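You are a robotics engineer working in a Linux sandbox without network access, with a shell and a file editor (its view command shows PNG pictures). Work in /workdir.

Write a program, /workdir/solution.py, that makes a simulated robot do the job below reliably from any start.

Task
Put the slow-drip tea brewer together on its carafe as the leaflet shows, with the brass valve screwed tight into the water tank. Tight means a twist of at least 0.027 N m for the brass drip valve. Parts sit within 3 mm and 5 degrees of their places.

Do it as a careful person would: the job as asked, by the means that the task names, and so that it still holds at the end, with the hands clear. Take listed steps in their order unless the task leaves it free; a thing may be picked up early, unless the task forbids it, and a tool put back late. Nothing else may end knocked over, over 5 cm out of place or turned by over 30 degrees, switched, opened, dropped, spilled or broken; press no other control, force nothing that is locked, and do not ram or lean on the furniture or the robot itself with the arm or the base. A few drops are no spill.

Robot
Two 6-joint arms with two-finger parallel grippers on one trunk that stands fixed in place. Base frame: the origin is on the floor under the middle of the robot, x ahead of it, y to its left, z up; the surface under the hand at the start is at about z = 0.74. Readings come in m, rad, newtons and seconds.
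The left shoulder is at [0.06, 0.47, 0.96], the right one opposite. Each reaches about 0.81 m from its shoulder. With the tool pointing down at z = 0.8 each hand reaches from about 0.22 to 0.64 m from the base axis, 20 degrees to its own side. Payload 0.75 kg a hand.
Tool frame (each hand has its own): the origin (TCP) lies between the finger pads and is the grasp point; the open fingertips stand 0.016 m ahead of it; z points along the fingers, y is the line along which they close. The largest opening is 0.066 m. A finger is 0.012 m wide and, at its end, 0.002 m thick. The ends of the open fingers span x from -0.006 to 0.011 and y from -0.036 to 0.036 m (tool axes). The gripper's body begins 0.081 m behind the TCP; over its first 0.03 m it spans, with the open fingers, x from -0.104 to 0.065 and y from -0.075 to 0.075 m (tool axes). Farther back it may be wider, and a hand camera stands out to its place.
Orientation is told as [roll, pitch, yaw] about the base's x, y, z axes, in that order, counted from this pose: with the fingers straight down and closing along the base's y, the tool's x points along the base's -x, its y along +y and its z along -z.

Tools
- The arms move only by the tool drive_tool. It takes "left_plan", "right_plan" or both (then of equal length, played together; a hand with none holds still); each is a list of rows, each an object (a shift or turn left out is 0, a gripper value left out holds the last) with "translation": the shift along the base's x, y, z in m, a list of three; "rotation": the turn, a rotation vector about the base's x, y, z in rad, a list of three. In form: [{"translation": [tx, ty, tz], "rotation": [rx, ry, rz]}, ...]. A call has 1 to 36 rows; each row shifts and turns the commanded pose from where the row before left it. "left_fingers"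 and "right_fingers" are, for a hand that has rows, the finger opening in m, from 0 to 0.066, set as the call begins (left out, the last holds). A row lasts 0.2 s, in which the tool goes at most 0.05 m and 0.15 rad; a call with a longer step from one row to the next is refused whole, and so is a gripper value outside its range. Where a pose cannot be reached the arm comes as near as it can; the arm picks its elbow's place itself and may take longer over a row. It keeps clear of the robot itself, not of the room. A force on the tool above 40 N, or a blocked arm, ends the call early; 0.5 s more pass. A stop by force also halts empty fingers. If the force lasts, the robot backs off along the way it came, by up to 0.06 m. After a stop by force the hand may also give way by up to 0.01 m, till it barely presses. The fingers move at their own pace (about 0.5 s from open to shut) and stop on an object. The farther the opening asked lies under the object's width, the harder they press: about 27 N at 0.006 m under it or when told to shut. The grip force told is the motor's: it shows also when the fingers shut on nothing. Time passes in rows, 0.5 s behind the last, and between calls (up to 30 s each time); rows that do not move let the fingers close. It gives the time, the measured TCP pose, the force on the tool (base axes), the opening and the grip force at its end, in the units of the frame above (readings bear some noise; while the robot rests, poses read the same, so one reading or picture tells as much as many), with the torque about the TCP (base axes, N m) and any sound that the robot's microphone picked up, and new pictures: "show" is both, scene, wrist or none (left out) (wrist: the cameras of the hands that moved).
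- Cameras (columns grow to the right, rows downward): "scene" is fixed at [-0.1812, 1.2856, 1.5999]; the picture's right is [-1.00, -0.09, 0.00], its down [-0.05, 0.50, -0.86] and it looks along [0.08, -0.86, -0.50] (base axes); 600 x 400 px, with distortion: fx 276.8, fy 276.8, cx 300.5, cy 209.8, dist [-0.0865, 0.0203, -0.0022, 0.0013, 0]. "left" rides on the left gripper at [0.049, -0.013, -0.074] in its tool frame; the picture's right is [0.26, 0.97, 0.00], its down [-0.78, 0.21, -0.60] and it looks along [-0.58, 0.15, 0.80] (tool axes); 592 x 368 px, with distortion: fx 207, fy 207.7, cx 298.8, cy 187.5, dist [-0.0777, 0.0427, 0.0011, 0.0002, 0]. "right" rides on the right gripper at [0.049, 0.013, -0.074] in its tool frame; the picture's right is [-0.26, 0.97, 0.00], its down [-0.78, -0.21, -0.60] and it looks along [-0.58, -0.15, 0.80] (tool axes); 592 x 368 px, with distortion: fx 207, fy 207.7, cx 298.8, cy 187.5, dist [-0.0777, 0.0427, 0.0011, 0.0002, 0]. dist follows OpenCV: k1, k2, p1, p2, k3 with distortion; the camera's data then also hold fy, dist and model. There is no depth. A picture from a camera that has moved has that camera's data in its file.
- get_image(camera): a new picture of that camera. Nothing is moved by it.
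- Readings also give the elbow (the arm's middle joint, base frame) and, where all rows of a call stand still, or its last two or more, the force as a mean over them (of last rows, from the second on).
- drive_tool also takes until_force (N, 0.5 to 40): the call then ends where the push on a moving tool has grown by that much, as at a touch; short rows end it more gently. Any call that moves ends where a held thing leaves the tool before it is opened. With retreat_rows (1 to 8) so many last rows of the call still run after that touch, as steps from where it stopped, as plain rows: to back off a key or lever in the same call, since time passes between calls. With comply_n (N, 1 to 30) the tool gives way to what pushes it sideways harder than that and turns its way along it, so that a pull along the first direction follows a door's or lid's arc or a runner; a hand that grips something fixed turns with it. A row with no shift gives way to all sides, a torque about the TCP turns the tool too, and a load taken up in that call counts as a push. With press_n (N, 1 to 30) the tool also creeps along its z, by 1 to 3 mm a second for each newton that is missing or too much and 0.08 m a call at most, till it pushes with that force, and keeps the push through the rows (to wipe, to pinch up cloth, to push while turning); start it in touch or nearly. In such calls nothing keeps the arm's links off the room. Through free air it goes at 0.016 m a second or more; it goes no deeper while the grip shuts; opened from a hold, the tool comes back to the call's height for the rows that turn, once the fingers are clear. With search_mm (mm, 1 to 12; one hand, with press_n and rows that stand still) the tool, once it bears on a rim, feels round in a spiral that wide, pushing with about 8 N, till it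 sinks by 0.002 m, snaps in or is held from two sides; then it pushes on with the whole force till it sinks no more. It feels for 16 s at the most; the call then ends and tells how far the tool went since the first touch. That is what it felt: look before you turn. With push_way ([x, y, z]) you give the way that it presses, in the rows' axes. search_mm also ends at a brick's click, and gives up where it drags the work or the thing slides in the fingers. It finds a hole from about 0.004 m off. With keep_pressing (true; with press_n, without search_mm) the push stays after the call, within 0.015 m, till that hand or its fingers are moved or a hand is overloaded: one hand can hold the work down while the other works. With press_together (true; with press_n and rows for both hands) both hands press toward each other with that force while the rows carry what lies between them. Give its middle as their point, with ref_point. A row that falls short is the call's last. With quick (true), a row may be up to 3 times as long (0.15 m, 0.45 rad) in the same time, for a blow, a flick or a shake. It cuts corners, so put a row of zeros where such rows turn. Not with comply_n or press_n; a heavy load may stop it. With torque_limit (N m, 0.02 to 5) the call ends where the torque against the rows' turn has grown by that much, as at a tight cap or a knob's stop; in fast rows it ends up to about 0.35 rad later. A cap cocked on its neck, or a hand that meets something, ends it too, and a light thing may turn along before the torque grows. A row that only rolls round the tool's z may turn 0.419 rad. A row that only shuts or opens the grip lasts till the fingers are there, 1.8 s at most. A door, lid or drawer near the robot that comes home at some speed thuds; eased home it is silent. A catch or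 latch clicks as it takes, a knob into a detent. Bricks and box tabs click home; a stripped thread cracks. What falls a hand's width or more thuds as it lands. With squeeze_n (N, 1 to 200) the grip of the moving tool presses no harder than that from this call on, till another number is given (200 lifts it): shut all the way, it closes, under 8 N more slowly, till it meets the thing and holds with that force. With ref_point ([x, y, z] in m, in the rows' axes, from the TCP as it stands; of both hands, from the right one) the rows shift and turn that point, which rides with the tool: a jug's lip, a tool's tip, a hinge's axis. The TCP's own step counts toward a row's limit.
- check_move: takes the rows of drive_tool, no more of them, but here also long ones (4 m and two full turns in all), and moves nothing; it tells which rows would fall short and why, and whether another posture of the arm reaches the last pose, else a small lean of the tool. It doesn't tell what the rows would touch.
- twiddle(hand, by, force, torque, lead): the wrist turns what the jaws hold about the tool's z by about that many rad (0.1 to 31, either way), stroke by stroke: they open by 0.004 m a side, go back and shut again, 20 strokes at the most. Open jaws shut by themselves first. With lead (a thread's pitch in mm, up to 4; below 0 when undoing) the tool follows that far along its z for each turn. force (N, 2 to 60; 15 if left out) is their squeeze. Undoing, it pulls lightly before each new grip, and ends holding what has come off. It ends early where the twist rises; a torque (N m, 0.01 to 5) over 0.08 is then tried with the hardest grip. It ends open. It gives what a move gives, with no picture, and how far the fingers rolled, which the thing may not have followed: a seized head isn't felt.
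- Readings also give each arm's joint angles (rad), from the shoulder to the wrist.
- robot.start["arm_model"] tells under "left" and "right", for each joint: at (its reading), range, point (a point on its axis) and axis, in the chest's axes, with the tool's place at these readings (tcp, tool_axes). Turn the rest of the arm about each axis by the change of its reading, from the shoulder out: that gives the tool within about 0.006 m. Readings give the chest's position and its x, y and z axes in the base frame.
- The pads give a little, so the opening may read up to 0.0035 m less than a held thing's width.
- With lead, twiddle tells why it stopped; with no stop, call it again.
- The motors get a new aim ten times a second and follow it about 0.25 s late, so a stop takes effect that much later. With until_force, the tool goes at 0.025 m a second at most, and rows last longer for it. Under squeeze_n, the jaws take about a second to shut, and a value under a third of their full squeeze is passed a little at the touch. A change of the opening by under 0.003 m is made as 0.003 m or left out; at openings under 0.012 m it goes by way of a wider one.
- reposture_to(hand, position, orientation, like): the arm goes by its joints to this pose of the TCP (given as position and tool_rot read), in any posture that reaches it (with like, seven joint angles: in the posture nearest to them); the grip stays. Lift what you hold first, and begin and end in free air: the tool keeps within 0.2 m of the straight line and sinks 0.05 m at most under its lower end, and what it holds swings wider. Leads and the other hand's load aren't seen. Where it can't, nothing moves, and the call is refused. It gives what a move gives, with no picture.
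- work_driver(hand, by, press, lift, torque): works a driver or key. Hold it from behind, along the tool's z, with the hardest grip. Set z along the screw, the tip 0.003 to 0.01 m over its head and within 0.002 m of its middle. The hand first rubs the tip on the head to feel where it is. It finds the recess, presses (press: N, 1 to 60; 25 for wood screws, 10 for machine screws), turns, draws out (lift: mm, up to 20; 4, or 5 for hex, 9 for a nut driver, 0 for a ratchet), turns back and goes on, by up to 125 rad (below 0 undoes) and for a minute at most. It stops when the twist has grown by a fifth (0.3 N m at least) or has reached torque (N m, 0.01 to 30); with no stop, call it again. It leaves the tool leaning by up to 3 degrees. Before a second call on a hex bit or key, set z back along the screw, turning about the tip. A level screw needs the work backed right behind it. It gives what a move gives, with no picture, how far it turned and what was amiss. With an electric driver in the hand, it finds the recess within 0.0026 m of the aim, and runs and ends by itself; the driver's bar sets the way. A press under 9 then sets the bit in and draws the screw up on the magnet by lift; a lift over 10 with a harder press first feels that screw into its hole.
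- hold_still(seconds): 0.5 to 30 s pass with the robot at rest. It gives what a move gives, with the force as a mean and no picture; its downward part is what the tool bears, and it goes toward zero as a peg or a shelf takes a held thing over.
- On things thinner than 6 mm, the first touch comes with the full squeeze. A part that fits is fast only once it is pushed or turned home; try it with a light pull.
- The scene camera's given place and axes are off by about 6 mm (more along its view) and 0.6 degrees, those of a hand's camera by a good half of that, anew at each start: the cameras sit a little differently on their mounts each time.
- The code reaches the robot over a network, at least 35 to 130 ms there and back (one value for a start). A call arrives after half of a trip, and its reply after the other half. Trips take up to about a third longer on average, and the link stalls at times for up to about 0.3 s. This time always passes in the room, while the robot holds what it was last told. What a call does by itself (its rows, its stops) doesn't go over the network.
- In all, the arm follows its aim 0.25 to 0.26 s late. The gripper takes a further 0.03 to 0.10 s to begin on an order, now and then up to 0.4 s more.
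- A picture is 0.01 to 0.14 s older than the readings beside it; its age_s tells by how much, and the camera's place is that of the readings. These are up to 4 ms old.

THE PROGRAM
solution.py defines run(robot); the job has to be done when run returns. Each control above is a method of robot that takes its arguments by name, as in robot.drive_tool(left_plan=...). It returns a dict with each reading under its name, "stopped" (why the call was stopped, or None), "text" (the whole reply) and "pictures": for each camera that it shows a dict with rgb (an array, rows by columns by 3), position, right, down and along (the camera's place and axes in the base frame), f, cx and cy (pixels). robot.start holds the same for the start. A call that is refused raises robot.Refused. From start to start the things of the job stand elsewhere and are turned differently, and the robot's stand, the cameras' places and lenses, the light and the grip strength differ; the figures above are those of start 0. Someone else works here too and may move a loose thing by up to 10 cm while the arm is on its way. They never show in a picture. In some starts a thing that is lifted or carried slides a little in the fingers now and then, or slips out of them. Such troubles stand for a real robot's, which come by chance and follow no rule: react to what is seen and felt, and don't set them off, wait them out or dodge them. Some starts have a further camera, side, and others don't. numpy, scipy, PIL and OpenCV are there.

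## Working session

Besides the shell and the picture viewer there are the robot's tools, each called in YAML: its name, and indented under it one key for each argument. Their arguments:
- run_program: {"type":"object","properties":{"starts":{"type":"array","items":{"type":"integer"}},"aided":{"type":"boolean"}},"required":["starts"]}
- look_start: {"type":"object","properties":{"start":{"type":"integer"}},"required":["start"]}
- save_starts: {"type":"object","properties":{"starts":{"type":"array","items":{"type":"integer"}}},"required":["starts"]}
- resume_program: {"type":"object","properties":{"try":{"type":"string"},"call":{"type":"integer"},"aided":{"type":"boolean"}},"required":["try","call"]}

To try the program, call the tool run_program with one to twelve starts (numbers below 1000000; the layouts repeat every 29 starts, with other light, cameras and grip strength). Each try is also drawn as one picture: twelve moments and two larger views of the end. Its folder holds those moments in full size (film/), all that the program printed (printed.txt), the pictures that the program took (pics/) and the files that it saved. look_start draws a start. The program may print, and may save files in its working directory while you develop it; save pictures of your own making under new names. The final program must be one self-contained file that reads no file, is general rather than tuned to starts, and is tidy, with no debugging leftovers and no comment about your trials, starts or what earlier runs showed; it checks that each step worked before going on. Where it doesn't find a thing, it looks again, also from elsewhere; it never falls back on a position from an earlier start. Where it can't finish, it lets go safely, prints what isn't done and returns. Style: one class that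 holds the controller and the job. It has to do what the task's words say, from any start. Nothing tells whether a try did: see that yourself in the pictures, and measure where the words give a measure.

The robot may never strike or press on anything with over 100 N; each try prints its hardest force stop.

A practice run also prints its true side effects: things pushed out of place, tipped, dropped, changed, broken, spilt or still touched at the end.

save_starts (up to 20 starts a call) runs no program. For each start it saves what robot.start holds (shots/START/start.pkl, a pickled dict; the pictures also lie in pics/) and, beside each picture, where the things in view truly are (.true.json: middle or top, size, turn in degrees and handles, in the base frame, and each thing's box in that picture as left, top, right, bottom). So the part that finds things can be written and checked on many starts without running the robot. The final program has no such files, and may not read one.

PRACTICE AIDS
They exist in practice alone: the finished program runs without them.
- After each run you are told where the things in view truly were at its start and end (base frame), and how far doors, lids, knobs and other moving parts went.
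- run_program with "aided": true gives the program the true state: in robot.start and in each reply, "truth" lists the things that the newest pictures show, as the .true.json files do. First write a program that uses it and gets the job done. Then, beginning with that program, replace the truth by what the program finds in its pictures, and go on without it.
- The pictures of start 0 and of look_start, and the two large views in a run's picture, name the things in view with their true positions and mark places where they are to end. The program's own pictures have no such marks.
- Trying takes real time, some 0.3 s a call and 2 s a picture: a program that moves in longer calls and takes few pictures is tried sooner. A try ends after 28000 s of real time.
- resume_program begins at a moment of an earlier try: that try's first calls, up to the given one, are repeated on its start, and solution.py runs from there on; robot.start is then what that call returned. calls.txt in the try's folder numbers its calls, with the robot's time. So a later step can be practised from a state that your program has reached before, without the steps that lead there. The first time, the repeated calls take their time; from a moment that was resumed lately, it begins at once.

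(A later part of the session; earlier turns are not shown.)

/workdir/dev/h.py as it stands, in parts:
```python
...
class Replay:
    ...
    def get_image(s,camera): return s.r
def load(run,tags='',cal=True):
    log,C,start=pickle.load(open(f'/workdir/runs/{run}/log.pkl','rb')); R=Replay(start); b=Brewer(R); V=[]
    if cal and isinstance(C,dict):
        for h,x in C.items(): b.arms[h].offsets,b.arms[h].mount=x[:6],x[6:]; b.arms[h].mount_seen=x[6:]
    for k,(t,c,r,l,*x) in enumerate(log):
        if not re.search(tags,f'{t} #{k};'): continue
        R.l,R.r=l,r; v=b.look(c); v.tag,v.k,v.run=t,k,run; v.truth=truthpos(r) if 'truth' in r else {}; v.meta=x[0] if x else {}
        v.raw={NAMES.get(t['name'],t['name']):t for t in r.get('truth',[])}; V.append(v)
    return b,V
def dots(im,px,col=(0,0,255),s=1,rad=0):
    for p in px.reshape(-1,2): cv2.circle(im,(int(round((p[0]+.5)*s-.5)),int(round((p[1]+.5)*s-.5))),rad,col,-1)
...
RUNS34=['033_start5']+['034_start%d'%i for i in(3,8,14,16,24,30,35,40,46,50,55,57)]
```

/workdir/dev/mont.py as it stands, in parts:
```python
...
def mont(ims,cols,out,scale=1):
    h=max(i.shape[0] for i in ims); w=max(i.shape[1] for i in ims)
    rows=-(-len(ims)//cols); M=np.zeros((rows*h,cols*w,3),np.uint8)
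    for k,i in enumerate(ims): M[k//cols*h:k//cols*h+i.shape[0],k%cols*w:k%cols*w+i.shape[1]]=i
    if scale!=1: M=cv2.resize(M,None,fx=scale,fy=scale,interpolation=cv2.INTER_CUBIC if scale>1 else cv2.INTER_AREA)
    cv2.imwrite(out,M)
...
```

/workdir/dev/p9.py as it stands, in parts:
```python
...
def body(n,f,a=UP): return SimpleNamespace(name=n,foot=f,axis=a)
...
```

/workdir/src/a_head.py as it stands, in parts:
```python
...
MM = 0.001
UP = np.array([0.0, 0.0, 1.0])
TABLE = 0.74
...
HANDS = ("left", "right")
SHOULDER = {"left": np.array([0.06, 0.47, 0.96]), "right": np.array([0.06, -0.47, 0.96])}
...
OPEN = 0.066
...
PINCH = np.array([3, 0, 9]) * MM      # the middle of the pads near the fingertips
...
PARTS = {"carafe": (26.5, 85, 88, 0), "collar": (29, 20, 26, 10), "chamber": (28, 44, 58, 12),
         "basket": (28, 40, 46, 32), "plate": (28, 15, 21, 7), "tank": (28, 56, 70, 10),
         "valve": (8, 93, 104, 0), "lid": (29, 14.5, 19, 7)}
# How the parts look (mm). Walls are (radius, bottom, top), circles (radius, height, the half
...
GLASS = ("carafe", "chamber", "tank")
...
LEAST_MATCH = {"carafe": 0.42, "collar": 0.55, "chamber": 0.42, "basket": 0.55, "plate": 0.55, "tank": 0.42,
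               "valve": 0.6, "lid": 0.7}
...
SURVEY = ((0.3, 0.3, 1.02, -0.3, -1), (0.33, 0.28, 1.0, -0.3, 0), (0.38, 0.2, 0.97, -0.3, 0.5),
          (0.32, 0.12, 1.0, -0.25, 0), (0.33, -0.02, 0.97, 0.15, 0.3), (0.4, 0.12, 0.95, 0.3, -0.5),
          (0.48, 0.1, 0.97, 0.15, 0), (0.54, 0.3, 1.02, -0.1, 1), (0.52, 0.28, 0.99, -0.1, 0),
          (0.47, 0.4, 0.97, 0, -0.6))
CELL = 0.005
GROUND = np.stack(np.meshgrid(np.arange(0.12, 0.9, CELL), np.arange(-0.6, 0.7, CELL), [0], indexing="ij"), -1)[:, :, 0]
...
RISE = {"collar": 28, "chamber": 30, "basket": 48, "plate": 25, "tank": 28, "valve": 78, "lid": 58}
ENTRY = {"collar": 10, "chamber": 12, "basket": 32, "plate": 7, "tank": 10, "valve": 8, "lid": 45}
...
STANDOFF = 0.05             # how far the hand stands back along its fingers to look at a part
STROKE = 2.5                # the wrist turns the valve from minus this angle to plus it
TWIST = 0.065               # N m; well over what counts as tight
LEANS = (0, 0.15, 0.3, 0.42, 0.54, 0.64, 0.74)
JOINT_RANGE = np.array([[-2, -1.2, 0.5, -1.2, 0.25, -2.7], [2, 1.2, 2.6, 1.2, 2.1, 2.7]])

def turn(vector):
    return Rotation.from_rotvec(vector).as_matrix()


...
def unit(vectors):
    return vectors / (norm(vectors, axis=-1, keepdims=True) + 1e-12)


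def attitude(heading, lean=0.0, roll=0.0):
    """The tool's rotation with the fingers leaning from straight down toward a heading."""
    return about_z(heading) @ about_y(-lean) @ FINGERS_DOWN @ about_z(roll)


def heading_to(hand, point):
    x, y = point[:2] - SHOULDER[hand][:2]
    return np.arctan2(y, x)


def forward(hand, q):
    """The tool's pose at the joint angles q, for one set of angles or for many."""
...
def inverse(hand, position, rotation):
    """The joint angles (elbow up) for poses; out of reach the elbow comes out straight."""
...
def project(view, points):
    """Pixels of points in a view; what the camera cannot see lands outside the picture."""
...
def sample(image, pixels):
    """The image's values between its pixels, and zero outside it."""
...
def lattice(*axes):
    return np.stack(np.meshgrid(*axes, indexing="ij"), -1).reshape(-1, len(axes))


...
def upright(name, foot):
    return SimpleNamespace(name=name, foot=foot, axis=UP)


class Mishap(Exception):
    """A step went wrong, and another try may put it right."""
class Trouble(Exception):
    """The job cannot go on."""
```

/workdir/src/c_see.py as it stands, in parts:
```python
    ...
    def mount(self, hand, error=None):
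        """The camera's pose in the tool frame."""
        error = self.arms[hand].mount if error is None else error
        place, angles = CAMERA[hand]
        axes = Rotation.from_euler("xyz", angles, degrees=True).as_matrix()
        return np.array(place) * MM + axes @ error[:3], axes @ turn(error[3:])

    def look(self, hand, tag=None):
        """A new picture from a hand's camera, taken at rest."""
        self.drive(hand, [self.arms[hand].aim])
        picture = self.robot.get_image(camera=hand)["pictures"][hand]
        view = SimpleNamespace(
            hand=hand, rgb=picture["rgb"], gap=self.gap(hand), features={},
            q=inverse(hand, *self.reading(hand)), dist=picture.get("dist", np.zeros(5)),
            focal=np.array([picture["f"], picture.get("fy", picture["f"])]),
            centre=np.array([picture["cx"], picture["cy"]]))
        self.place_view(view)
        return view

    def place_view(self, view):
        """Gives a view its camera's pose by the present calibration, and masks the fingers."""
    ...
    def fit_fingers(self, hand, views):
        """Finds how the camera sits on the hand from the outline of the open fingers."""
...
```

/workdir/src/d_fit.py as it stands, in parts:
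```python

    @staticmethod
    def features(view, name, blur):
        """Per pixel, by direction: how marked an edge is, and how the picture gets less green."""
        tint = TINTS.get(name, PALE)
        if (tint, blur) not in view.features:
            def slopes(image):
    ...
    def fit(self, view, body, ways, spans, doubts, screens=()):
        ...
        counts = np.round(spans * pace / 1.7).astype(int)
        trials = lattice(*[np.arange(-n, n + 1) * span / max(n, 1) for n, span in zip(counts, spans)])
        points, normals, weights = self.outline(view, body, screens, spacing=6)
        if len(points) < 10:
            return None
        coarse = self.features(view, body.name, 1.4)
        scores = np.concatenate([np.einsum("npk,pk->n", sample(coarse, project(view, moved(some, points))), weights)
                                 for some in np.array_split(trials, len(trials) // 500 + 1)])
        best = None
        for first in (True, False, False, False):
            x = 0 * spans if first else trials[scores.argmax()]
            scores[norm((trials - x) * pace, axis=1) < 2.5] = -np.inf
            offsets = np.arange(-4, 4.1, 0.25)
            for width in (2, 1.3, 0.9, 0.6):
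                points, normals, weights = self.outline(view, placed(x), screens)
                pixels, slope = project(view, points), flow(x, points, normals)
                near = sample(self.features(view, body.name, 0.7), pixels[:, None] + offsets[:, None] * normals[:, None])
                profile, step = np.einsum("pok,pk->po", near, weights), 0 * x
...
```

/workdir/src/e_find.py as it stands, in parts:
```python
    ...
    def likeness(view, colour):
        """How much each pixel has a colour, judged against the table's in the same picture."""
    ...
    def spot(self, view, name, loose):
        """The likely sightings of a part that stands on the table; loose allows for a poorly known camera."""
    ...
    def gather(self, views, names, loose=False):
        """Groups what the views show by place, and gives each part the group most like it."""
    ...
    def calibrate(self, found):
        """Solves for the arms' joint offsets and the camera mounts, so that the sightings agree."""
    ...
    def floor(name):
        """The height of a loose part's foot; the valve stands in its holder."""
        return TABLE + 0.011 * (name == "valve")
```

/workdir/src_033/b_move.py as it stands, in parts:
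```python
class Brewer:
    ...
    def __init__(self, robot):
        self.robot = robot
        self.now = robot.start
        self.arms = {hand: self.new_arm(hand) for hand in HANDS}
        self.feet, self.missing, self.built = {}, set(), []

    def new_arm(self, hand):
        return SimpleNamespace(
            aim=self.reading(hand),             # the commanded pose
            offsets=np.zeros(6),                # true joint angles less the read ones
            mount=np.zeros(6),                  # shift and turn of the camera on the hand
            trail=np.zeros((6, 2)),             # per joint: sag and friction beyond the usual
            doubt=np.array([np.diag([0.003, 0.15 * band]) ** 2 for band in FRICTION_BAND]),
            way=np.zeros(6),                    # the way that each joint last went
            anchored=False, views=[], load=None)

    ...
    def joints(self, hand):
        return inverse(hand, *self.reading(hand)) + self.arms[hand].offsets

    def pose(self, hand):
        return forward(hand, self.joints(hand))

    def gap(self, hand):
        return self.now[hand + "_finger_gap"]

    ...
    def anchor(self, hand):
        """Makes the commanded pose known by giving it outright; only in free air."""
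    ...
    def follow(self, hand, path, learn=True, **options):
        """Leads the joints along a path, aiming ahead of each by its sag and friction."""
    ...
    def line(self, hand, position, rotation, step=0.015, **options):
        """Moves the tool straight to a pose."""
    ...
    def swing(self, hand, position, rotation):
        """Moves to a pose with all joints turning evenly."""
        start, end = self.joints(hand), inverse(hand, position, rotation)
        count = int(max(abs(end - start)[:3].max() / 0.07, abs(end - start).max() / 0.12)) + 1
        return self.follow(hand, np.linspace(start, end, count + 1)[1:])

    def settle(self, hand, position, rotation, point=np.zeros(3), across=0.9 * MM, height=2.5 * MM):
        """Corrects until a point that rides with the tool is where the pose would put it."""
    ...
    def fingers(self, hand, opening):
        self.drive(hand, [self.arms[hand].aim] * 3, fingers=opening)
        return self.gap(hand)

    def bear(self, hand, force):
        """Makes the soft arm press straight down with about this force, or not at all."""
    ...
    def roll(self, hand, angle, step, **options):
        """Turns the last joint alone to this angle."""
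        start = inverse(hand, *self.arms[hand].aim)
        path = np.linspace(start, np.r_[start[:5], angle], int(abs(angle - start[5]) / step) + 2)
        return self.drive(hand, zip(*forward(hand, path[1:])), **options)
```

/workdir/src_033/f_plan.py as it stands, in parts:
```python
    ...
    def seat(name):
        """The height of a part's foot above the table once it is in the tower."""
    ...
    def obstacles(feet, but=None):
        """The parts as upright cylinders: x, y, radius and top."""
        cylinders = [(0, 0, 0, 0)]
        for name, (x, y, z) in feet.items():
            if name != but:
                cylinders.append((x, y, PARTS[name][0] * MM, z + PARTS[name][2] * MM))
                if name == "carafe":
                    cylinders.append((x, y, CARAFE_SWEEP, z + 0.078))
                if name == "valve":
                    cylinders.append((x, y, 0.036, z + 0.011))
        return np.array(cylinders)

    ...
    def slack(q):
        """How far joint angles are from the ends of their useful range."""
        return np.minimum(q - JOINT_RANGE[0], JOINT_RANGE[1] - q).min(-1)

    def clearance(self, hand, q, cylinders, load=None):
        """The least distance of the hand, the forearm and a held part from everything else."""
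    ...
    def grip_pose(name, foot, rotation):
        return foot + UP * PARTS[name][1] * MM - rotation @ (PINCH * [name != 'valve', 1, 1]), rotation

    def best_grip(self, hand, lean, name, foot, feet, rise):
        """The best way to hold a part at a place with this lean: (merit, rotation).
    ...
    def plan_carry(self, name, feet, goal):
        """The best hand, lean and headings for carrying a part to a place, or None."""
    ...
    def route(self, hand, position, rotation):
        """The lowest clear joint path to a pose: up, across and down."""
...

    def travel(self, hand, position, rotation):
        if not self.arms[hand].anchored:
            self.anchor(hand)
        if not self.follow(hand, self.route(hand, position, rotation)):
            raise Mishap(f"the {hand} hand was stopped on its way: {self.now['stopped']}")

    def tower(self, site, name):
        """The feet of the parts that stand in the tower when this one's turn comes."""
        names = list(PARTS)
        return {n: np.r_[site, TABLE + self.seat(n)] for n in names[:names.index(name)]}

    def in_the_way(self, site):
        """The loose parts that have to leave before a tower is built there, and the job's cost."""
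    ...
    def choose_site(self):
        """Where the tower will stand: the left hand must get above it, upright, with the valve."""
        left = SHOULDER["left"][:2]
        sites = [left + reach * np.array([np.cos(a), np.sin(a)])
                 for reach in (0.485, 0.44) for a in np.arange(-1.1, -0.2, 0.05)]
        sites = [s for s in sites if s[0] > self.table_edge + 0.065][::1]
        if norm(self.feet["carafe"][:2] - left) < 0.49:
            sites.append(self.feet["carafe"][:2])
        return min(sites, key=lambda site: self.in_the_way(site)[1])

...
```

```bash
cd /workdir; python - <<'E'
import re
s=open('src/a_head.py').read()
s=s.replace('"basket": (28, 40, 46, 32), "plate": (28, 15, 21, 7)','"basket": (28, 42, 46, 32), "plate": (28, 17.5, 21, 7)').replace('"lid": (29, 14.5, 19, 7)','"lid": (29, 16, 19, 7)')
s=s.replace('TWIST = 0.065               # N m; well over what counts as tight','TWIST = 0.045               # N m; well over what counts as tight')
s=s.replace('[[-2, -1.2, 0.5, -1.2','[[-2, -1.2, 0.55, -1.2')
s=s.replace('''CELL = 0.005''','''PARKING = {"left": np.array([0.3, 0.55, 1.08]), "right": np.array([0.3, -0.55, 1.08])}
FIVE_WAYS = [0, 1, 2, 0, 1]         # a round part shifts along three axes and turns about two
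CELL = 0.005''')
open('src/a_head.py','w').write(s)

s=open('src/b_move.py').read()
s=s.replace('''        self.feet, self.missing, self.built = {}, set(), []
''','''        self.feet = {}              # where each part stands, as far as is known
        self.missing = set(PARTS)   # the parts that have to be looked for
        self.built = []             # the parts that are in the tower
        self.tight = False
        self.site = self.holder = self.margins = self.outlooks = None
''').replace("anchored=False, views=[], load=None)","anchored=False, load=None)")
open('src/b_move.py','w').write(s)

s=open('src/c_see.py').read()
s=s.replace("def look(self, hand, tag=None):","def look(self, hand):")
open('src/c_see.py','w').write(s)

s=open('src/d_fit.py').read()
s=s.rstrip()+'''

    def locate(self, view, name, foot):
        """A part that stands free near this place, or None."""
        found = self.fit(view, upright(name, foot), np.eye(3)[FIVE_WAYS],
                         [0.025, 0.025, 0.004, 0, 0], [0.03, 0.03, 0.005, 0.025, 0.025])
        return found if found and found.score > LEAST_MATCH[name] else None

    def locate_load(self, view):
        """The held part, which may have slid or swivelled between the pads."""
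        load, (at, axes) = self.arms[view.hand].load, view.tool
        guess = SimpleNamespace(name=load.name, foot=at + axes @ load.foot, axis=axes @ load.axis)
        found = self.fit(view, guess, axes.T[FIVE_WAYS], [0.012, 0, 0.016, 0, 0.2], [0.01, 0.001, 0.01, 0.02, 0.1])
        return found if found and found.score > 0.7 * LEAST_MATCH[load.name] else None

    def locate_top(self, view, held):
        """The tower's top part, seen past the held one."""
        name = self.top()
        guess = upright(name, np.r_[self.feet[name][:2], TABLE + self.seat(name)])
        found = self.fit(view, guess, np.eye(3)[FIVE_WAYS],
                         [0.014, 0.014, 0.004, 0, 0], [0.01, 0.01, 0.004, 0.015, 0.015], [held])
        return found if found and found.score > 0.65 * LEAST_MATCH[name] else None
'''
open('src/d_fit.py','w').write(s)

s=open('src/e_find.py').read()
s=s.rstrip()+'''

    def survey(self):
        """Looks the table over, which also shows how the arms and their cameras truly sit."""
        views = []
        for hand in HANDS:
            self.anchor(hand)
        self.swing("right", PARKING["right"], attitude(0))
        for hand in HANDS:
            own = []
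            for row in SURVEY:
                self.swing(hand, *self.viewpoint(hand, *row))
                own.append(self.look(hand))
            self.swing(hand, PARKING[hand], attitude(0))
            self.fit_fingers(hand, own)
            views += own
        for loose in (True, False):
            found = self.gather(views, [name for name in PARTS if not (loose and name in GLASS)], loose)
            if not found:
                raise Trouble("none of the parts is to be seen")
            self.calibrate(found)
        self.missing -= set(found)
        self.map_table(views)
        self.map_outlooks(views)

    @staticmethod
    def viewpoint(hand, x, y, z, lean, swerve):
        side = np.sign(SHOULDER[hand][1])
        place = np.array([x, side * y, z])
        return place, attitude(heading_to(hand, place) + side * swerve, lean)

    def map_table(self, views):
        """Finds how far each place on the table is from its edge."""
        ground, shown, green = GROUND + UP * TABLE, 0, 0
        for view in views:
            self.place_view(view)
            pixels, rays = project(view, ground), ground - view.position
            close = (norm(rays, axis=-1) < 0.6) & (rays @ view.axes[:, 2] > 0.05)
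            shown += close * sample(view.free, pixels)
            green += close * (sample(self.likeness(view, "table"), pixels) > 0.15)
        _, labels, sizes, _ = cv2.connectedComponentsWithStats(np.uint8(green > 0.6 * shown + 0.5), connectivity=4)
        top = np.uint8(labels == 1 + sizes[1:, cv2.CC_STAT_AREA].argmax())
        cv2.fillConvexPoly(top, cv2.convexHull(cv2.findNonZero(top)), 1)
        self.margins = CELL * cv2.distanceTransform(top, cv2.DIST_L2, 5)

    def margin(self, places):
        return sample(self.margins, ((places - GROUND[0, 0, :2]) / CELL)[..., ::-1])

    def map_outlooks(self, views):
        """Lists further poses to look from, and the places that each would show well."""
        places = GROUND[::5, ::5][self.margins[::5, ::5] > 0] + UP * (TABLE + 0.03)
        self.outlooks = SimpleNamespace(places=places, hands=[], joints=[], shown=[])
        for view in views[0], views[-1]:
            camera, (shift, axes) = SimpleNamespace(**vars(view)), self.mount(view.hand)
            elbow_room = cv2.distanceTransform(np.uint8(view.free), cv2.DIST_L2, 5) / view.focal[0]
            for row in lattice([0.3, 0.38, 0.46, 0.54], np.arange(-0.1, 0.51, 0.1), [0.97, 1.09],
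                               [-0.3, -0.1, 0.15, 0.4], [-1, -0.5, 0, 0.5, 1]):
                position, rotation = self.viewpoint(view.hand, *row)
                q = inverse(view.hand, position, rotation)
                if self.slack(q) > 0.1:
                    camera.position, camera.axes = position + rotation @ shift, rotation @ axes
                    rays = places - camera.position
                    whole = sample(elbow_room, project(camera, places)) * (rays @ camera.axes[:, 2]) > 0.055
                    self.outlooks.shown.append(whole & (norm(rays, axis=1) < 0.46) & (unit(rays)[:, 2] < -0.5))
                    self.outlooks.hands.append(view.hand), self.outlooks.joints.append(q)

    def search(self, name):
        """Looks for a part, first where it last was, until two views agree on its place."""
        outlooks, sightings, tried = self.outlooks, [], []
        places, shown = outlooks.places[:, :2], np.array(outlooks.shown)
        chance = np.exp(-norm(places - self.feet[name][:2], axis=1) / 0.05) if name in self.feet else 0 * places[:, 0] + 1
        others = [foot for other, foot in self.feet.items() if other not in self.missing]
        cylinders = self.obstacles(self.feet)
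        for _ in range(14):
            for i in np.argsort(-(shown @ chance)):
                hand, q = outlooks.hands[i], outlooks.joints[i]
                if all(abs(q - old).max() > 0.25 for old in tried) and self.clearance(hand, q, cylinders) > 0.03:
                    break
            tried.append(q)
            self.make_room(hand)
            self.travel(hand, *forward(hand, q))
            chance[shown[i]] *= 0.2
            for new in self.spot(self.look(hand), name, False):
                if all(norm(new.foot[:2] - foot[:2]) > 0.035 for foot in others):
                    if any(norm(new.foot - old.foot) < 0.015 for old in sightings):
                        self.feet[name] = np.r_[new.foot[:2], self.floor(name)]
                        return self.missing.remove(name)
                    sightings.append(new)
                    chance[norm(places - new.foot[:2], axis=1) < 0.03] += chance.sum() / 3
        raise Trouble(f"the {name} is nowhere to be seen standing on the table")
'''
open('src/e_find.py','w').write(s)

s=open('src/f_plan.py').read()
s=s.replace('''    @staticmethod
    def obstacles(feet, but=None):
        """The parts as upright cylinders: x, y, radius and top."""
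        cylinders = [(0, 0, 0, 0)]
''','''    def obstacles(self, feet, but=None):
        """The parts as upright cylinders: x, y, radius and top."""
        cylinders = [(0, 0, 0, 0)]
        if self.holder is not None and but != "valve":
            cylinders.append((*self.holder[:2], 0.036, TABLE + 0.022))
''').replace('''                if name == "valve":
                    cylinders.append((x, y, 0.036, z + 0.011))
''','')
s=s.replace("0.597","0.595")
i=s.index("    def travel("); j=s.index("    def tower(")
s=s[:i]+'''    def travel(self, hand, position, rotation):
        """Goes to a pose by a clear way, and finds the way anew after a stop."""
        for _ in range(3):
            if not self.arms[hand].anchored:
                self.anchor(hand)
            arrived = self.follow(hand, self.route(hand, position, rotation))
            self.check_hold(hand)
            if arrived:
                return
        raise Mishap(f"the {hand} hand is stopped on its way")

'''+s[j:]
i=s.index("        sites = [s for s in sites if s[0] >"); j=s.index("        best = None\n        for spot in [spots")
s=s[:i]+'''        sites = [site for site in sites if self.margin(site) > 0.065]
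        if norm(self.feet["carafe"][:2] - left) < 0.49 or not sites:
            sites.append(self.feet["carafe"][:2])
        return min(sites, key=lambda site: self.in_the_way(site)[1])

    def clear_spots(self, name):
        """The free places on the table, those first that are roomy and near the part."""
        others = [foot[:2] for n, foot in self.feet.items() if n != name] + [self.holder[:2]]
        spots = lattice(np.arange(0.25, 0.58, 0.025), np.arange(-0.33, 0.46, 0.025))
        room = norm(spots[:, None] - others, axis=-1).min(1)
        room = np.minimum(room, norm(spots - self.feet["carafe"][:2], axis=1) - 0.03 + (name == "carafe"))
        room = np.minimum(room, norm(spots - self.site, axis=1) - 0.06)
        price = norm(spots - self.feet[name][:2], axis=1) - 3 * np.minimum(room, 0.13)
        usable = (room > 0.09) & (self.margin(spots) > 0.06)
        return [np.r_[spots[i], TABLE] for i in np.argsort(price) if usable[i]]

    def free_spot(self, name):
        """A free place that the part can be brought to, and if possible from there to the tower."""
        best, spots = None, self.clear_spots(name)
        for foot in spots[:80]:
            onward = self.plan_carry(name, {**self.feet, **self.tower(self.site, name), name: foot},
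                                     np.r_[self.site, TABLE + self.seat(name)])
            there = onward and self.plan_carry(name, self.feet, foot)
            if there:
                merit = onward.merit + min(there.merit, 0.045)
                if best is None or merit > best[0] + 0.002:
                    best = merit, foot
                if merit > 0.085:
                    break
        if best:
            return best[1]
        for foot in sorted(spots, key=lambda foot: norm(foot[:2] - self.site)):
            if self.plan_carry(name, self.feet, foot):
                return foot
        raise Trouble(f"the hands cannot get at the {name}")
'''
open('src/f_plan.py','w').write(s)
E
cat > src/g_job.py <<'E'

    # ------------------------------------------------------------------ handling

    def park(self, hand):
        if norm(self.pose(hand)[0] - PARKING[hand]) > 0.05:
            self.travel(hand, PARKING[hand], attitude(0))

    def make_room(self, hand):
        """Takes the other hand out of this one's way."""
        self.park(HANDS[hand == "left"])

    def back_off(self, hand):
        """Draws the open hand back along its fingers."""
        at, rotation = self.pose(hand)
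        self.line(hand, at - STANDOFF * rotation[:, 2], rotation, step=0.01)

    def lift(self, hand, height):
        at, rotation = self.pose(hand)
        self.line(hand, at + UP * height, rotation, step=0.01)

    def holds(self, hand, name):
        return -0.006 < self.gap(hand) - 2 * PARTS[name][0] * MM < 0.004

    def check_hold(self, hand):
        load = self.arms[hand].load
        if load and not self.holds(hand, load.name):
            raise Mishap(f"the {load.name} has slipped out of the fingers")

    def lost(self, name, what):
        self.missing.add(name)
        return Mishap(f"the {name} {what}")

    def pick(self, plan, name):
        """Takes a part, looking at it twice on the way in, and lifts it."""
        hand, rotation = plan.hand, plan.pick
        back, foot = -STANDOFF * rotation[:, 2], self.feet[name]
        self.travel(hand, self.grip_pose(name, foot, rotation)[0] + back, rotation)
        for way in (0.5, 0):
            found = self.locate(self.look(hand), name, foot)
            if found is None:
                raise self.lost(name, "is not where it was")
            moved, foot = norm(found.foot - foot), found.foot
            self.feet[name] = np.r_[foot[:2], self.feet[name][2]]
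            if moved > 0.02:
                raise Mishap(f"the {name} has been moved")
            at = self.grip_pose(name, foot, rotation)[0]
            self.line(hand, at + way * back, rotation, step=0.01)
        self.settle(hand, at, rotation, PINCH, across=1.5 * MM)
        self.fingers(hand, 0)
        if not self.holds(hand, name):
            raise self.lost(name, "was not between the fingers")
        at, axes = self.pose(hand)
        self.arms[hand].load = SimpleNamespace(name=name, lean=plan.lean, foot=(foot - at) @ axes * [1, 0, 1],
                                               axis=unit(UP @ axes * [1, 0, 1]))
        self.lift(hand, RISE[name] * MM if foot[2] > TABLE + 0.03 else 0.03)
        self.check_hold(hand)

    def rest_pose(self, hand, foot, rotation):
        """The tool's pose, near this rotation, that stands the held part upright on a place."""
        load = self.arms[hand].load
        rotation = turn(np.cross(rotation @ load.axis, UP)) @ rotation
        return foot - rotation @ load.foot, rotation

    def peep(self, hand, rotation):
        """The sidestep from above the tower that shows most of its top past the held part."""
        ahead = unit(np.cross(rotation[:, 1], UP))
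        ahead *= -np.sign(ahead @ rotation[:, 0])
        return ahead * 0.035 * max(0, 1 - np.arccos(-rotation[2, 2]) / 0.5) * (self.arms[hand].load.name != "valve")

    def take_aim(self, hand, goal, rotation):
        """Brings the held part over its place, sees how both truly stand, and gives the place."""
        load, on_tower = self.arms[hand].load, goal[2] > TABLE + 0.03
        for further in (0, 0.015, 0.03):
            at, axes = self.rest_pose(hand, goal + UP * (RISE[load.name] * MM if on_tower else 0.03), rotation)
            self.travel(hand, at + on_tower * self.peep(hand, axes) + further * unit(UP + axes[:, 1]), axes)
            view = self.look(hand)
            held, top = self.locate_load(view), None
            if held:
                at, axes = view.tool
                load.foot, load.axis = (held.foot - at) @ axes, held.axis @ axes
                if not on_tower:
                    return goal
                top = self.locate_top(view, held)
            if top:
                rim = top.foot + top.axis * PARTS[top.name][2] * MM
                return rim + UP * (self.seat(load.name) - self.seat(top.name) - PARTS[top.name][2] * MM)
        if held is None and not on_tower:
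            return goal
        if held is None:
            raise Mishap(f"the {load.name} sits askew in the fingers")
        raise self.lost(self.built.pop(), "is not where it was set down")

    def has_slid(self, hand):
        view, load = self.look(hand), self.arms[hand].load
        held, (at, axes) = self.locate_load(view), view.tool
        return held is None or norm((held.foot - at) @ axes - load.foot) > 0.004

    def put(self, hand, goal, rotation):
        """Sets the held part down on the table or on the tower, and lets go once it is seated."""
        load, on_tower = self.arms[hand].load, goal[2] > TABLE + 0.03
        name = load.name
        rise, entry = (RISE[name] * MM, ENTRY[name] * MM) if on_tower else (0.03, 0.011 * (name == "valve"))
        for attempt in range(4):
            place = self.take_aim(hand, goal, rotation)
            for height in rise, entry + 0.008:
                self.line(hand, *self.rest_pose(hand, place + UP * height, rotation), step=0.01)
                self.check_hold(hand)
            if attempt > 1 or not self.has_slid(hand):
                self.settle(hand, *self.rest_pose(hand, place + UP * (entry + 0.005), rotation), load.foot)
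                at, axes = self.rest_pose(hand, place, rotation)
                for beyond in (0, 0.0025) if on_tower else (0.003,):
                    self.check_hold(hand)
                    self.line(hand, at - UP * beyond, axes, step=0.004, learn=False)
                    short = self.pose(hand)[0][2] - at[2]
                    if short < 0.0015:
                        break
                if short < 0.004 or not on_tower:
                    break
            self.lift(hand, max(self.rest_pose(hand, place, rotation)[0][2] + rise - self.pose(hand)[0][2], 0))
        else:
            raise Mishap(f"the {name} does not go down to its place")
        self.fingers(hand, OPEN)
        self.arms[hand].load, self.feet[name] = None, np.r_[place[:2], goal[2]]
        self.back_off(hand)
        found = self.locate(self.look(hand), name, place)
        if found is None:
            raise self.lost(name, "is not where it was set down")
        self.feet[name] = np.r_[found.foot[:2], goal[2]]
        off = found.foot - place
        if on_tower and (norm(off[:2]) > 0.005 or off[2] > 0.004 or found.axis[2] < np.cos(0.08)):
            raise Mishap(f"the {name} is not seated")

    def carry(self, name, goal):
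        """Brings a part to a place, or to a free place on the way if no one grip serves both."""
        plan = self.plan_carry(name, self.feet, goal)
        direct = plan is not None
        if not direct:
            goal = self.free_spot(name)
            plan = self.plan_carry(name, self.feet, goal)
        self.make_room(plan.hand)
        self.pick(plan, name)
        self.put(plan.hand, goal, plan.put)
        return direct

    def stroke(self, hand, force, angle):
        """Turns the valve's knob once from a fresh grip: (how far it went, whether it met a stop).

        The hand presses down meanwhile, or the tank would turn along before the valve is tight."""
        rotation = attitude(heading_to(hand, self.feet["valve"]), roll=-STROKE)
        self.swing(hand, self.grip_pose("valve", self.feet["valve"], rotation)[0] + UP * 0.012, rotation)
        view = self.look(hand)
        tank = self.locate(view, "tank", self.feet["tank"])
        if tank is None:
            raise Mishap("the tank is not to be seen under the hand")
        foot = tank.foot + tank.axis * PARTS["tank"][2] * MM + UP * (self.seat("valve") - self.seat("tank") - 0.072)
        for name in self.built:
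            self.feet[name] = np.r_[foot[:2], self.feet[name][2]]
        at = self.grip_pose("valve", foot, rotation)[0]
        self.line(hand, at, rotation)
        self.settle(hand, at, rotation, PINCH * UP, across=0.8 * MM)
        self.fingers(hand, 0)
        if not self.holds(hand, "valve"):
            raise Mishap("the valve's knob was not between the fingers")
        self.bear(hand, force)
        start = self.joints(hand)[5]
        stopped = not self.roll(hand, angle - STROKE, 0.14 if angle > 2 else 0.06, torque_limit=TWIST)
        turned = self.joints(hand)[5] - start
        self.bear(hand, 0)
        self.fingers(hand, 0.028)
        self.line(hand, at + UP * 0.012, self.pose(hand)[1])
        self.fingers(hand, OPEN)
        if not self.arms[hand].anchored:
            self.anchor(hand)
        return turned, stopped

    def screw(self, hand):
        """Runs the valve down its thread and tightens it until the wrist feels it stop."""
        self.make_room(hand)
        rotation = attitude(heading_to(hand, self.feet["valve"]))
        self.travel(hand, self.grip_pose("valve", self.feet["valve"], rotation)[0] + UP * 0.03, rotation)
        total = 0
        for _ in range(6):
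            turned, stopped = self.stroke(hand, 4, 2 * STROKE)
            total += turned
            if total > 2.3 * 2 * np.pi or (stopped and total > 1.9 * 2 * np.pi):
                break
        self.tight = any(self.stroke(hand, force, 1.0)[1] for force in (10, 11, 12))
        self.back_off(hand)
        if not self.tight:
            raise Mishap("the valve has not come tight")

    def recover(self):
        """Frees the hands after a mishap; a part that is still held goes back on the table."""
        for hand, arm in self.arms.items():
            load = arm.load
            if load and self.holds(hand, load.name):
                for foot in [self.holder] if load.name == "valve" else self.clear_spots(load.name):
                    merit, rotation = self.best_grip(hand, load.lean, load.name, foot, self.feet, 0.03)
                    if merit > 0:
                        self.put(hand, foot, rotation)
                        break
                else:
                    raise Trouble(f"there is nowhere to put the {load.name}")
            elif load:
                at, axes = self.pose(hand)
                self.feet[load.name] = np.r_[(at + axes @ load.foot)[:2], self.floor(load.name)]
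                self.missing.add(load.name)
                arm.load = None
                self.lift(hand, 0.02)
                self.fingers(hand, OPEN)
            elif self.gap(hand) < OPEN - 0.004:
                self.fingers(hand, OPEN)
                self.back_off(hand)

    # ------------------------------------------------------------------ the job

    def top(self):
        return [name for name in self.built if name != "valve"][-1]

    def advance(self):
        """Takes the next step toward the finished brewer."""
        name = list(PARTS)[len(self.built)]
        if self.missing:
            self.search(min(self.missing, key=list(PARTS).index))
            self.site = self.site if self.built else None
            return
        if "valve" not in self.built and self.feet["valve"][2] < TABLE + 0.03:
            self.holder = self.feet["valve"]
        if self.site is None:
            self.site = self.choose_site()
        blockers = [] if self.built else self.in_the_way(self.site)[0]
        if blockers:
            self.carry(blockers[0], self.free_spot(blockers[0]))
        elif "valve" in self.built and not self.tight:
            self.screw("left")
        elif (not self.built and norm(self.feet[name][:2] - self.site) < 0.001
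              or self.carry(name, np.r_[self.site, TABLE + self.seat(name)])):
            self.built.append(name)
            self.site = self.feet[name][:2]

    def work(self):
        self.survey()
        for _ in range(45):
            try:
                self.recover()
                if len(self.built) == len(PARTS):
                    for hand in HANDS:
                        self.park(hand)
                    return
                self.advance()
            except Mishap as mishap:
                print(f"{mishap}; trying again")
        raise Trouble("too much has gone wrong")

    def give_up(self, why):
        """Lets go of what is held where that is safe, clears the hands and tells what is left."""
        try:
            self.recover()
            for hand in HANDS:
                self.park(hand)
        except (Mishap, Trouble, self.robot.Refused) as error:
            print(f"The hands are not clear: {error}")
        left = [f"placing the {name}" for name in PARTS if name not in self.built]
        print(f"Stopped: {why}. Not done: {', '.join(left + ['tightening the valve'] * (not self.tight))}.")


def run(robot):
    brewer = Brewer(robot)
    try:
        brewer.work()
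        print("The brewer is put together and its valve is tight.")
    except (Trouble, robot.Refused) as error:
        brewer.give_up(error)
E
cat > dev/e19.py <<'E'


# ---- development harness
import pickle,sys
np.set_printoptions(suppress=True,precision=1,linewidth=200)
NAMES={'glass carafe':'carafe','black collar':'collar','short glass chamber':'chamber','steel flower basket':'basket','copper shower plate':'plate','blue-striped water tank':'tank','bamboo lid':'lid','brass drip valve':'valve','bamboo valve holder':'holder'}
def truthpos(r):
    o={}
    for t in r.get('truth',[]):
        if t['name'] in NAMES:
            n=NAMES[t['name']]; o[n]=np.array([t['centre'][0],t['centre'][1],t['foot_top_z'][0]])
            if n=='carafe': a=np.radians(t['yaw']); o[n]-=0.0165*np.array([np.cos(a),np.sin(a),0])
    return o
def say(*a): print(*a,file=open('say.txt','a'))
class Tap:
    def __init__(s,r): s.r=r; s.start=r.start; s.Refused=r.Refused; s.n=0
    def __getattr__(s,k):
        def f(**a):
            s.n+=1; s.last=getattr(s.r,k)(**a)
            odd=[str(v)[8:60] if kk=='stopped' else kk+' '+str(v) for kk,v in s.last.items() if 'reach' in kk or 'heard' in kk or (kk=='stopped' and v)]
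            if odd: (say if 'torque' in odd[0] else print)('  call',s.n,k,odd)
            return s.last
        return f
Plain=Brewer
class Brewer(Plain):
    def __init__(s,r): Plain.__init__(s,Tap(r)); s.log=[]; s.raw={}; s.T={}; global B; B=s
    def look(s,h):
        f=sys._getframe(1); l=s.arms[h].load; n=f.f_locals.get('name',l.name if l else 'valve')
        tag={'take_aim':'aside','has_slid':'near','put':'back','stroke':'knob'}.get(f.f_code.co_name,f.f_code.co_name)
        if tag=='knob': n='valve'
        if tag!='survey': tag+=' '+str(n)
        v=Plain.look(s,h); r=s.robot.last; v.truth=truthpos(r); v.raw={NAMES.get(t['name']):t for t in r.get('truth',[])}; s.raw.update(v.raw); s.T.update(v.truth)
        s.log.append((tag,h,r,{k:x for k,x in s.now.items() if k not in('pictures','text','truth')},dict(call=s.robot.n,feet=dict(s.feet),built=list(s.built),load=l and SimpleNamespace(**vars(l)))))
        if tag!='survey': say(s.robot.n,'#%d'%(len(s.log)-1),tag,h,round(np.arccos(-v.tool[1][2,2]),2),s.gap(h),*[(m,t['centre'],t['foot_top_z'][0],t['tilt'],t['yaw']) for m,t in v.raw.items() if m==n or (s.built and m==s.top() and tag[:4] not in('pick','shut'))])
        return v
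    def fit(s,v,body,*a):
        r=Plain.fit(s,v,body,*a); who=sys._getframe(1).f_code.co_name
        if who[:6]=='locate': say('      ',who,body.name,r and ('%.2f'%r.score,(r.foot-v.truth.get(body.name,0))*1e3,'tilt %.1f'%np.degrees(np.arccos(r.axis[2]))))
        return r
    def stroke(s,h,force,angle):
        r=Plain.stroke(s,h,force,angle); say('      stroke',force,r); return r
    def put(s,h,goal,rot):
        n=s.arms[h].load.name; Plain.put(s,h,goal,rot)
        if s.T and s.built: say('   OFF',n,*[(s.T[m]-s.T['carafe'])[:2]*1e3 for m in s.built[1:]+[n]])
_run=run
def run(robot):
    try:
        _run(robot)
        if B.T: B.robot.get_image(camera='scene'); T=truthpos(B.robot.last); print('aims',sum(l[0][:5]=='aside' for l in B.log),'off',*[((T[n]-T['carafe'])[:2]*1e3).round() for n in list(PARTS)[1:] if n in T and 'carafe' in T])
    finally: pickle.dump((B.log,{h:np.r_[a.offsets,a.mount] for h,a in B.arms.items()},robot.start),open('log.pkl','wb'))
E
cat > mk.sh <<'E'
#!/bin/sh
cd /workdir; cat src/[a-y]_*.py $1 > solution.py; python -c "compile(open('solution.py').read(),'s','exec')"; python -m pyflakes solution.py 2>/dev/null | head; wc -l solution.py
E
chmod +x mk.sh; ./mk.sh dev/e19.py
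cd dev; sed -i 's/b.look(c)/Brewer.look(b,c)/' h.py; cat > q4.py <<'E'
from h import *
ims=[]
for run in RUNS34[:8]:
    b,V=load(run,'^survey'); b.map_table(V); t=time.time(); b.map_outlooks(V); print(len(b.outlooks.hands),len(b.outlooks.places),np.array(b.outlooks.shown).any(0).mean(),time.time()-t,min(b.margin(f[:2]) for f in V[3].truth.values()))
    im=cv2.cvtColor(np.uint8(np.minimum(b.margins*2000,200)+50*(b.margins>0)),cv2.COLOR_GRAY2BGR)
    for v in V:
        for f in v.truth.values(): dots(im,((f[:2]-GROUND[0,0,:2])/CELL)[::-1],rad=3)
    ims.append(im[::-1,::-1])
mont(ims,4,'/workdir/pics/m.png')
E
python q4.py
```

```text
1307 solution.py
1340 1086 0.9806629834254144 0.4107499122619629 0.047184356
1340 1057 0.9621570482497634 0.4060642719268799 0.14936577
1340 931 0.9613319011815252 0.40590476989746094 0.06203125
1340 1043 0.9606903163950143 0.4470679759979248 0.049312994
1340 937 0.9541088580576307 0.3863534927368164 0.072031245
1340 941 0.9798087141339001 0.3585541248321533 0.07203125
1340 1038 0.9624277456647399 0.5621204376220703 0.0809375
1340 1014 0.9763313609467456 0.37377119064331055 0.0207446
```

View /workdir/pics/m.png

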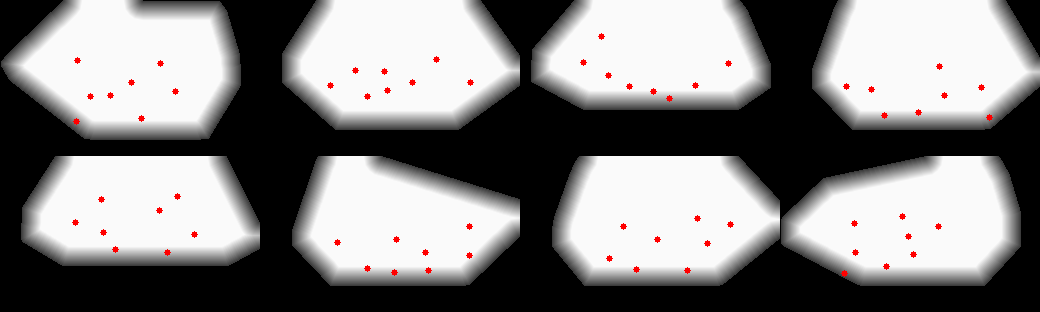

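run_program:
  starts: [8,24,5]
  aided: true

```text
start 8: the program ran to its end; ended at 590 s after 390 calls; force stops 0; side effects: none; picture: runs/038_start8/film.png
truly, at the start (base frame, m): glass carafe middle [0.731, 0.293, 0.784], turned 6.0 degrees; black collar middle [0.466, 0.149, 0.753], turned -111.0 degrees; short glass chamber middle [0.471, -0.179, 0.769], turned -85.0 degrees; steel flower basket middle [0.44, 0.029, 0.763], turned -8.0 degrees; copper shower plate middle [0.407, -0.052, 0.75], turned -7.0 degrees; blue-striped water tank middle [0.581, -0.343, 0.775], turned 119.0 degrees; bamboo lid middle [0.519, 0.256, 0.749], turned -44.0 degrees; brass drip valve middle [0.586, 0.382, 0.803], turned -83.0 degrees; bamboo valve holder middle [0.586, 0.382, 0.751], turned -83.0 degrees
truly, at the end (base frame, m): glass carafe middle [0.474, 0.291, 0.784], turned -36.0 degrees; black collar middle [0.46, 0.301, 0.831], turned -64.0 degrees; short glass chamber middle [0.46, 0.301, 0.861], turned -59.0 degrees; steel flower basket middle [0.459, 0.302, 0.881], turned 31.0 degrees; copper shower plate middle [0.459, 0.303, 0.907], turned 21.0 degrees; blue-striped water tank middle [0.46, 0.303, 0.943], turned 113.0 degrees; bamboo lid middle [0.46, 0.304, 0.98], turned -173.0 degrees; brass drip valve middle [0.46, 0.303, 0.963], turned -144.0 degrees
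the lid is not where it was; trying again
The brewer is put together and its valve is tight.
aims 11 off [-1.  0.] [-1.  0.] [-2.  1.] [-2.  2.] [-1.  2.] [-1.  2.] [-1.  3.]

start 24: the program ran to its end; ended at 585 s after 415 calls; force stops 0; side effects: db tank on the floor; db valve on the floor; picture: runs/038_start24/film.png
truly, at the start (base frame, m): glass carafe middle [0.418, -0.345, 0.784], turned 11.0 degrees; black collar middle [0.323, -0.146, 0.753], turned 129.0 degrees; short glass chamber middle [0.479, 0.014, 0.769], turned -159.0 degrees; steel flower basket middle [0.317, 0.026, 0.763], turned -34.0 degrees; copper shower plate middle [0.547, -0.35, 0.75], turned -58.0 degrees; blue-striped water tank middle [0.417, -0.129, 0.775], turned -15.0 degrees; bamboo lid middle [0.467, 0.309, 0.749], turned 9.0 degrees; brass drip valve middle [0.333, 0.158, 0.803], turned -112.0 degrees; bamboo valve holder middle [0.333, 0.158, 0.751], turned -112.0 degrees
truly, at the end (base frame, m): glass carafe middle [0.467, 0.317, 0.784], turned 78.0 degrees; black collar middle [0.464, 0.3, 0.831], turned 164.0 degrees; short glass chamber middle [0.465, 0.3, 0.861], turned -135.0 degrees; steel flower basket middle [0.464, 0.3, 0.881], turned 2.0 degrees; copper shower plate middle [0.464, 0.3, 0.907], turned -23.0 degrees; blue-striped water tank middle [0.523, 0.43, 0.028], turned -58.0 degrees; bamboo lid middle [0.569, 0.448, 0.749], turned 26.0 degrees; brass drip valve middle [0.543, 0.442, 0.028], turned 121.0 degrees; pink-capped rose tube middle [0.184, 0.831, 0.798], turned 20.0 degrees; blue-capped pea flower tube middle [0.128, 0.831, 0.798], turned -25.0 degrees
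  call 204 drive_tool ['in row 5 (left hand): the held thing left the tool; ']
the basket has slipped out of the fingers; trying again
  call 368 drive_tool ['heard thud, thud']
  call 369 drive_tool ['heard thud, thud']
the valve is not where it was set down; trying again
Stopped: the valve is nowhere to be seen standing on the table. Not done: placing the valve, placing the lid, tightening the valve.
aims 13 off [ 0. -1.] [ 1. -1.] [ 0. -1.] [ 0. -1.] [ 59. 129.] [ 79. 141.] [105. 147.]

start 5: the program ran to its end; ended at 519 s after 329 calls; force stops 0; side effects: none; picture: runs/038_start5/film.png
truly, at the start (base frame, m): glass carafe middle [0.313, 0.006, 0.784], turned 69.0 degrees; black collar middle [0.415, 0.243, 0.753], turned 7.0 degrees; short glass chamber middle [0.487, 0.039, 0.769], turned 169.0 degrees; steel flower basket middle [0.594, 0.312, 0.763], turned -119.0 degrees; copper shower plate middle [0.442, -0.182, 0.75], turned -1.0 degrees; blue-striped water tank middle [0.581, -0.107, 0.775], turned 93.0 degrees; bamboo lid middle [0.418, 0.143, 0.749], turned 160.0 degrees; brass drip valve middle [0.29, 0.313, 0.803], turned -53.0 degrees; bamboo valve holder middle [0.29, 0.313, 0.751], turned -53.0 degrees
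truly, at the end (base frame, m): glass carafe middle [0.284, 0.102, 0.784], turned 71.0 degrees; black collar middle [0.279, 0.087, 0.831], turned 156.0 degrees; short glass chamber middle [0.279, 0.087, 0.861], turned 148.0 degrees; steel flower basket middle [0.279, 0.088, 0.881], turned -171.0 degrees; copper shower plate middle [0.279, 0.088, 0.907], turned 29.0 degrees; blue-striped water tank middle [0.279, 0.088, 0.943], turned 112.0 degrees; bamboo lid middle [0.28, 0.088, 0.98], turned 95.0 degrees; brass drip valve middle [0.279, 0.088, 0.963], turned -93.0 degrees; bamboo valve holder middle [0.289, 0.313, 0.751], turned -53.0 degrees
the collar has slipped out of the fingers; trying again
  call 98 drive_tool ['in row 1 (left hand): the held thing left the tool; ']
The brewer is put together and its valve is tight.
aims 8 off [0. 1.] [0. 1.] [0. 2.] [0. 2.] [0. 2.] [0. 2.] [1. 2.]
```

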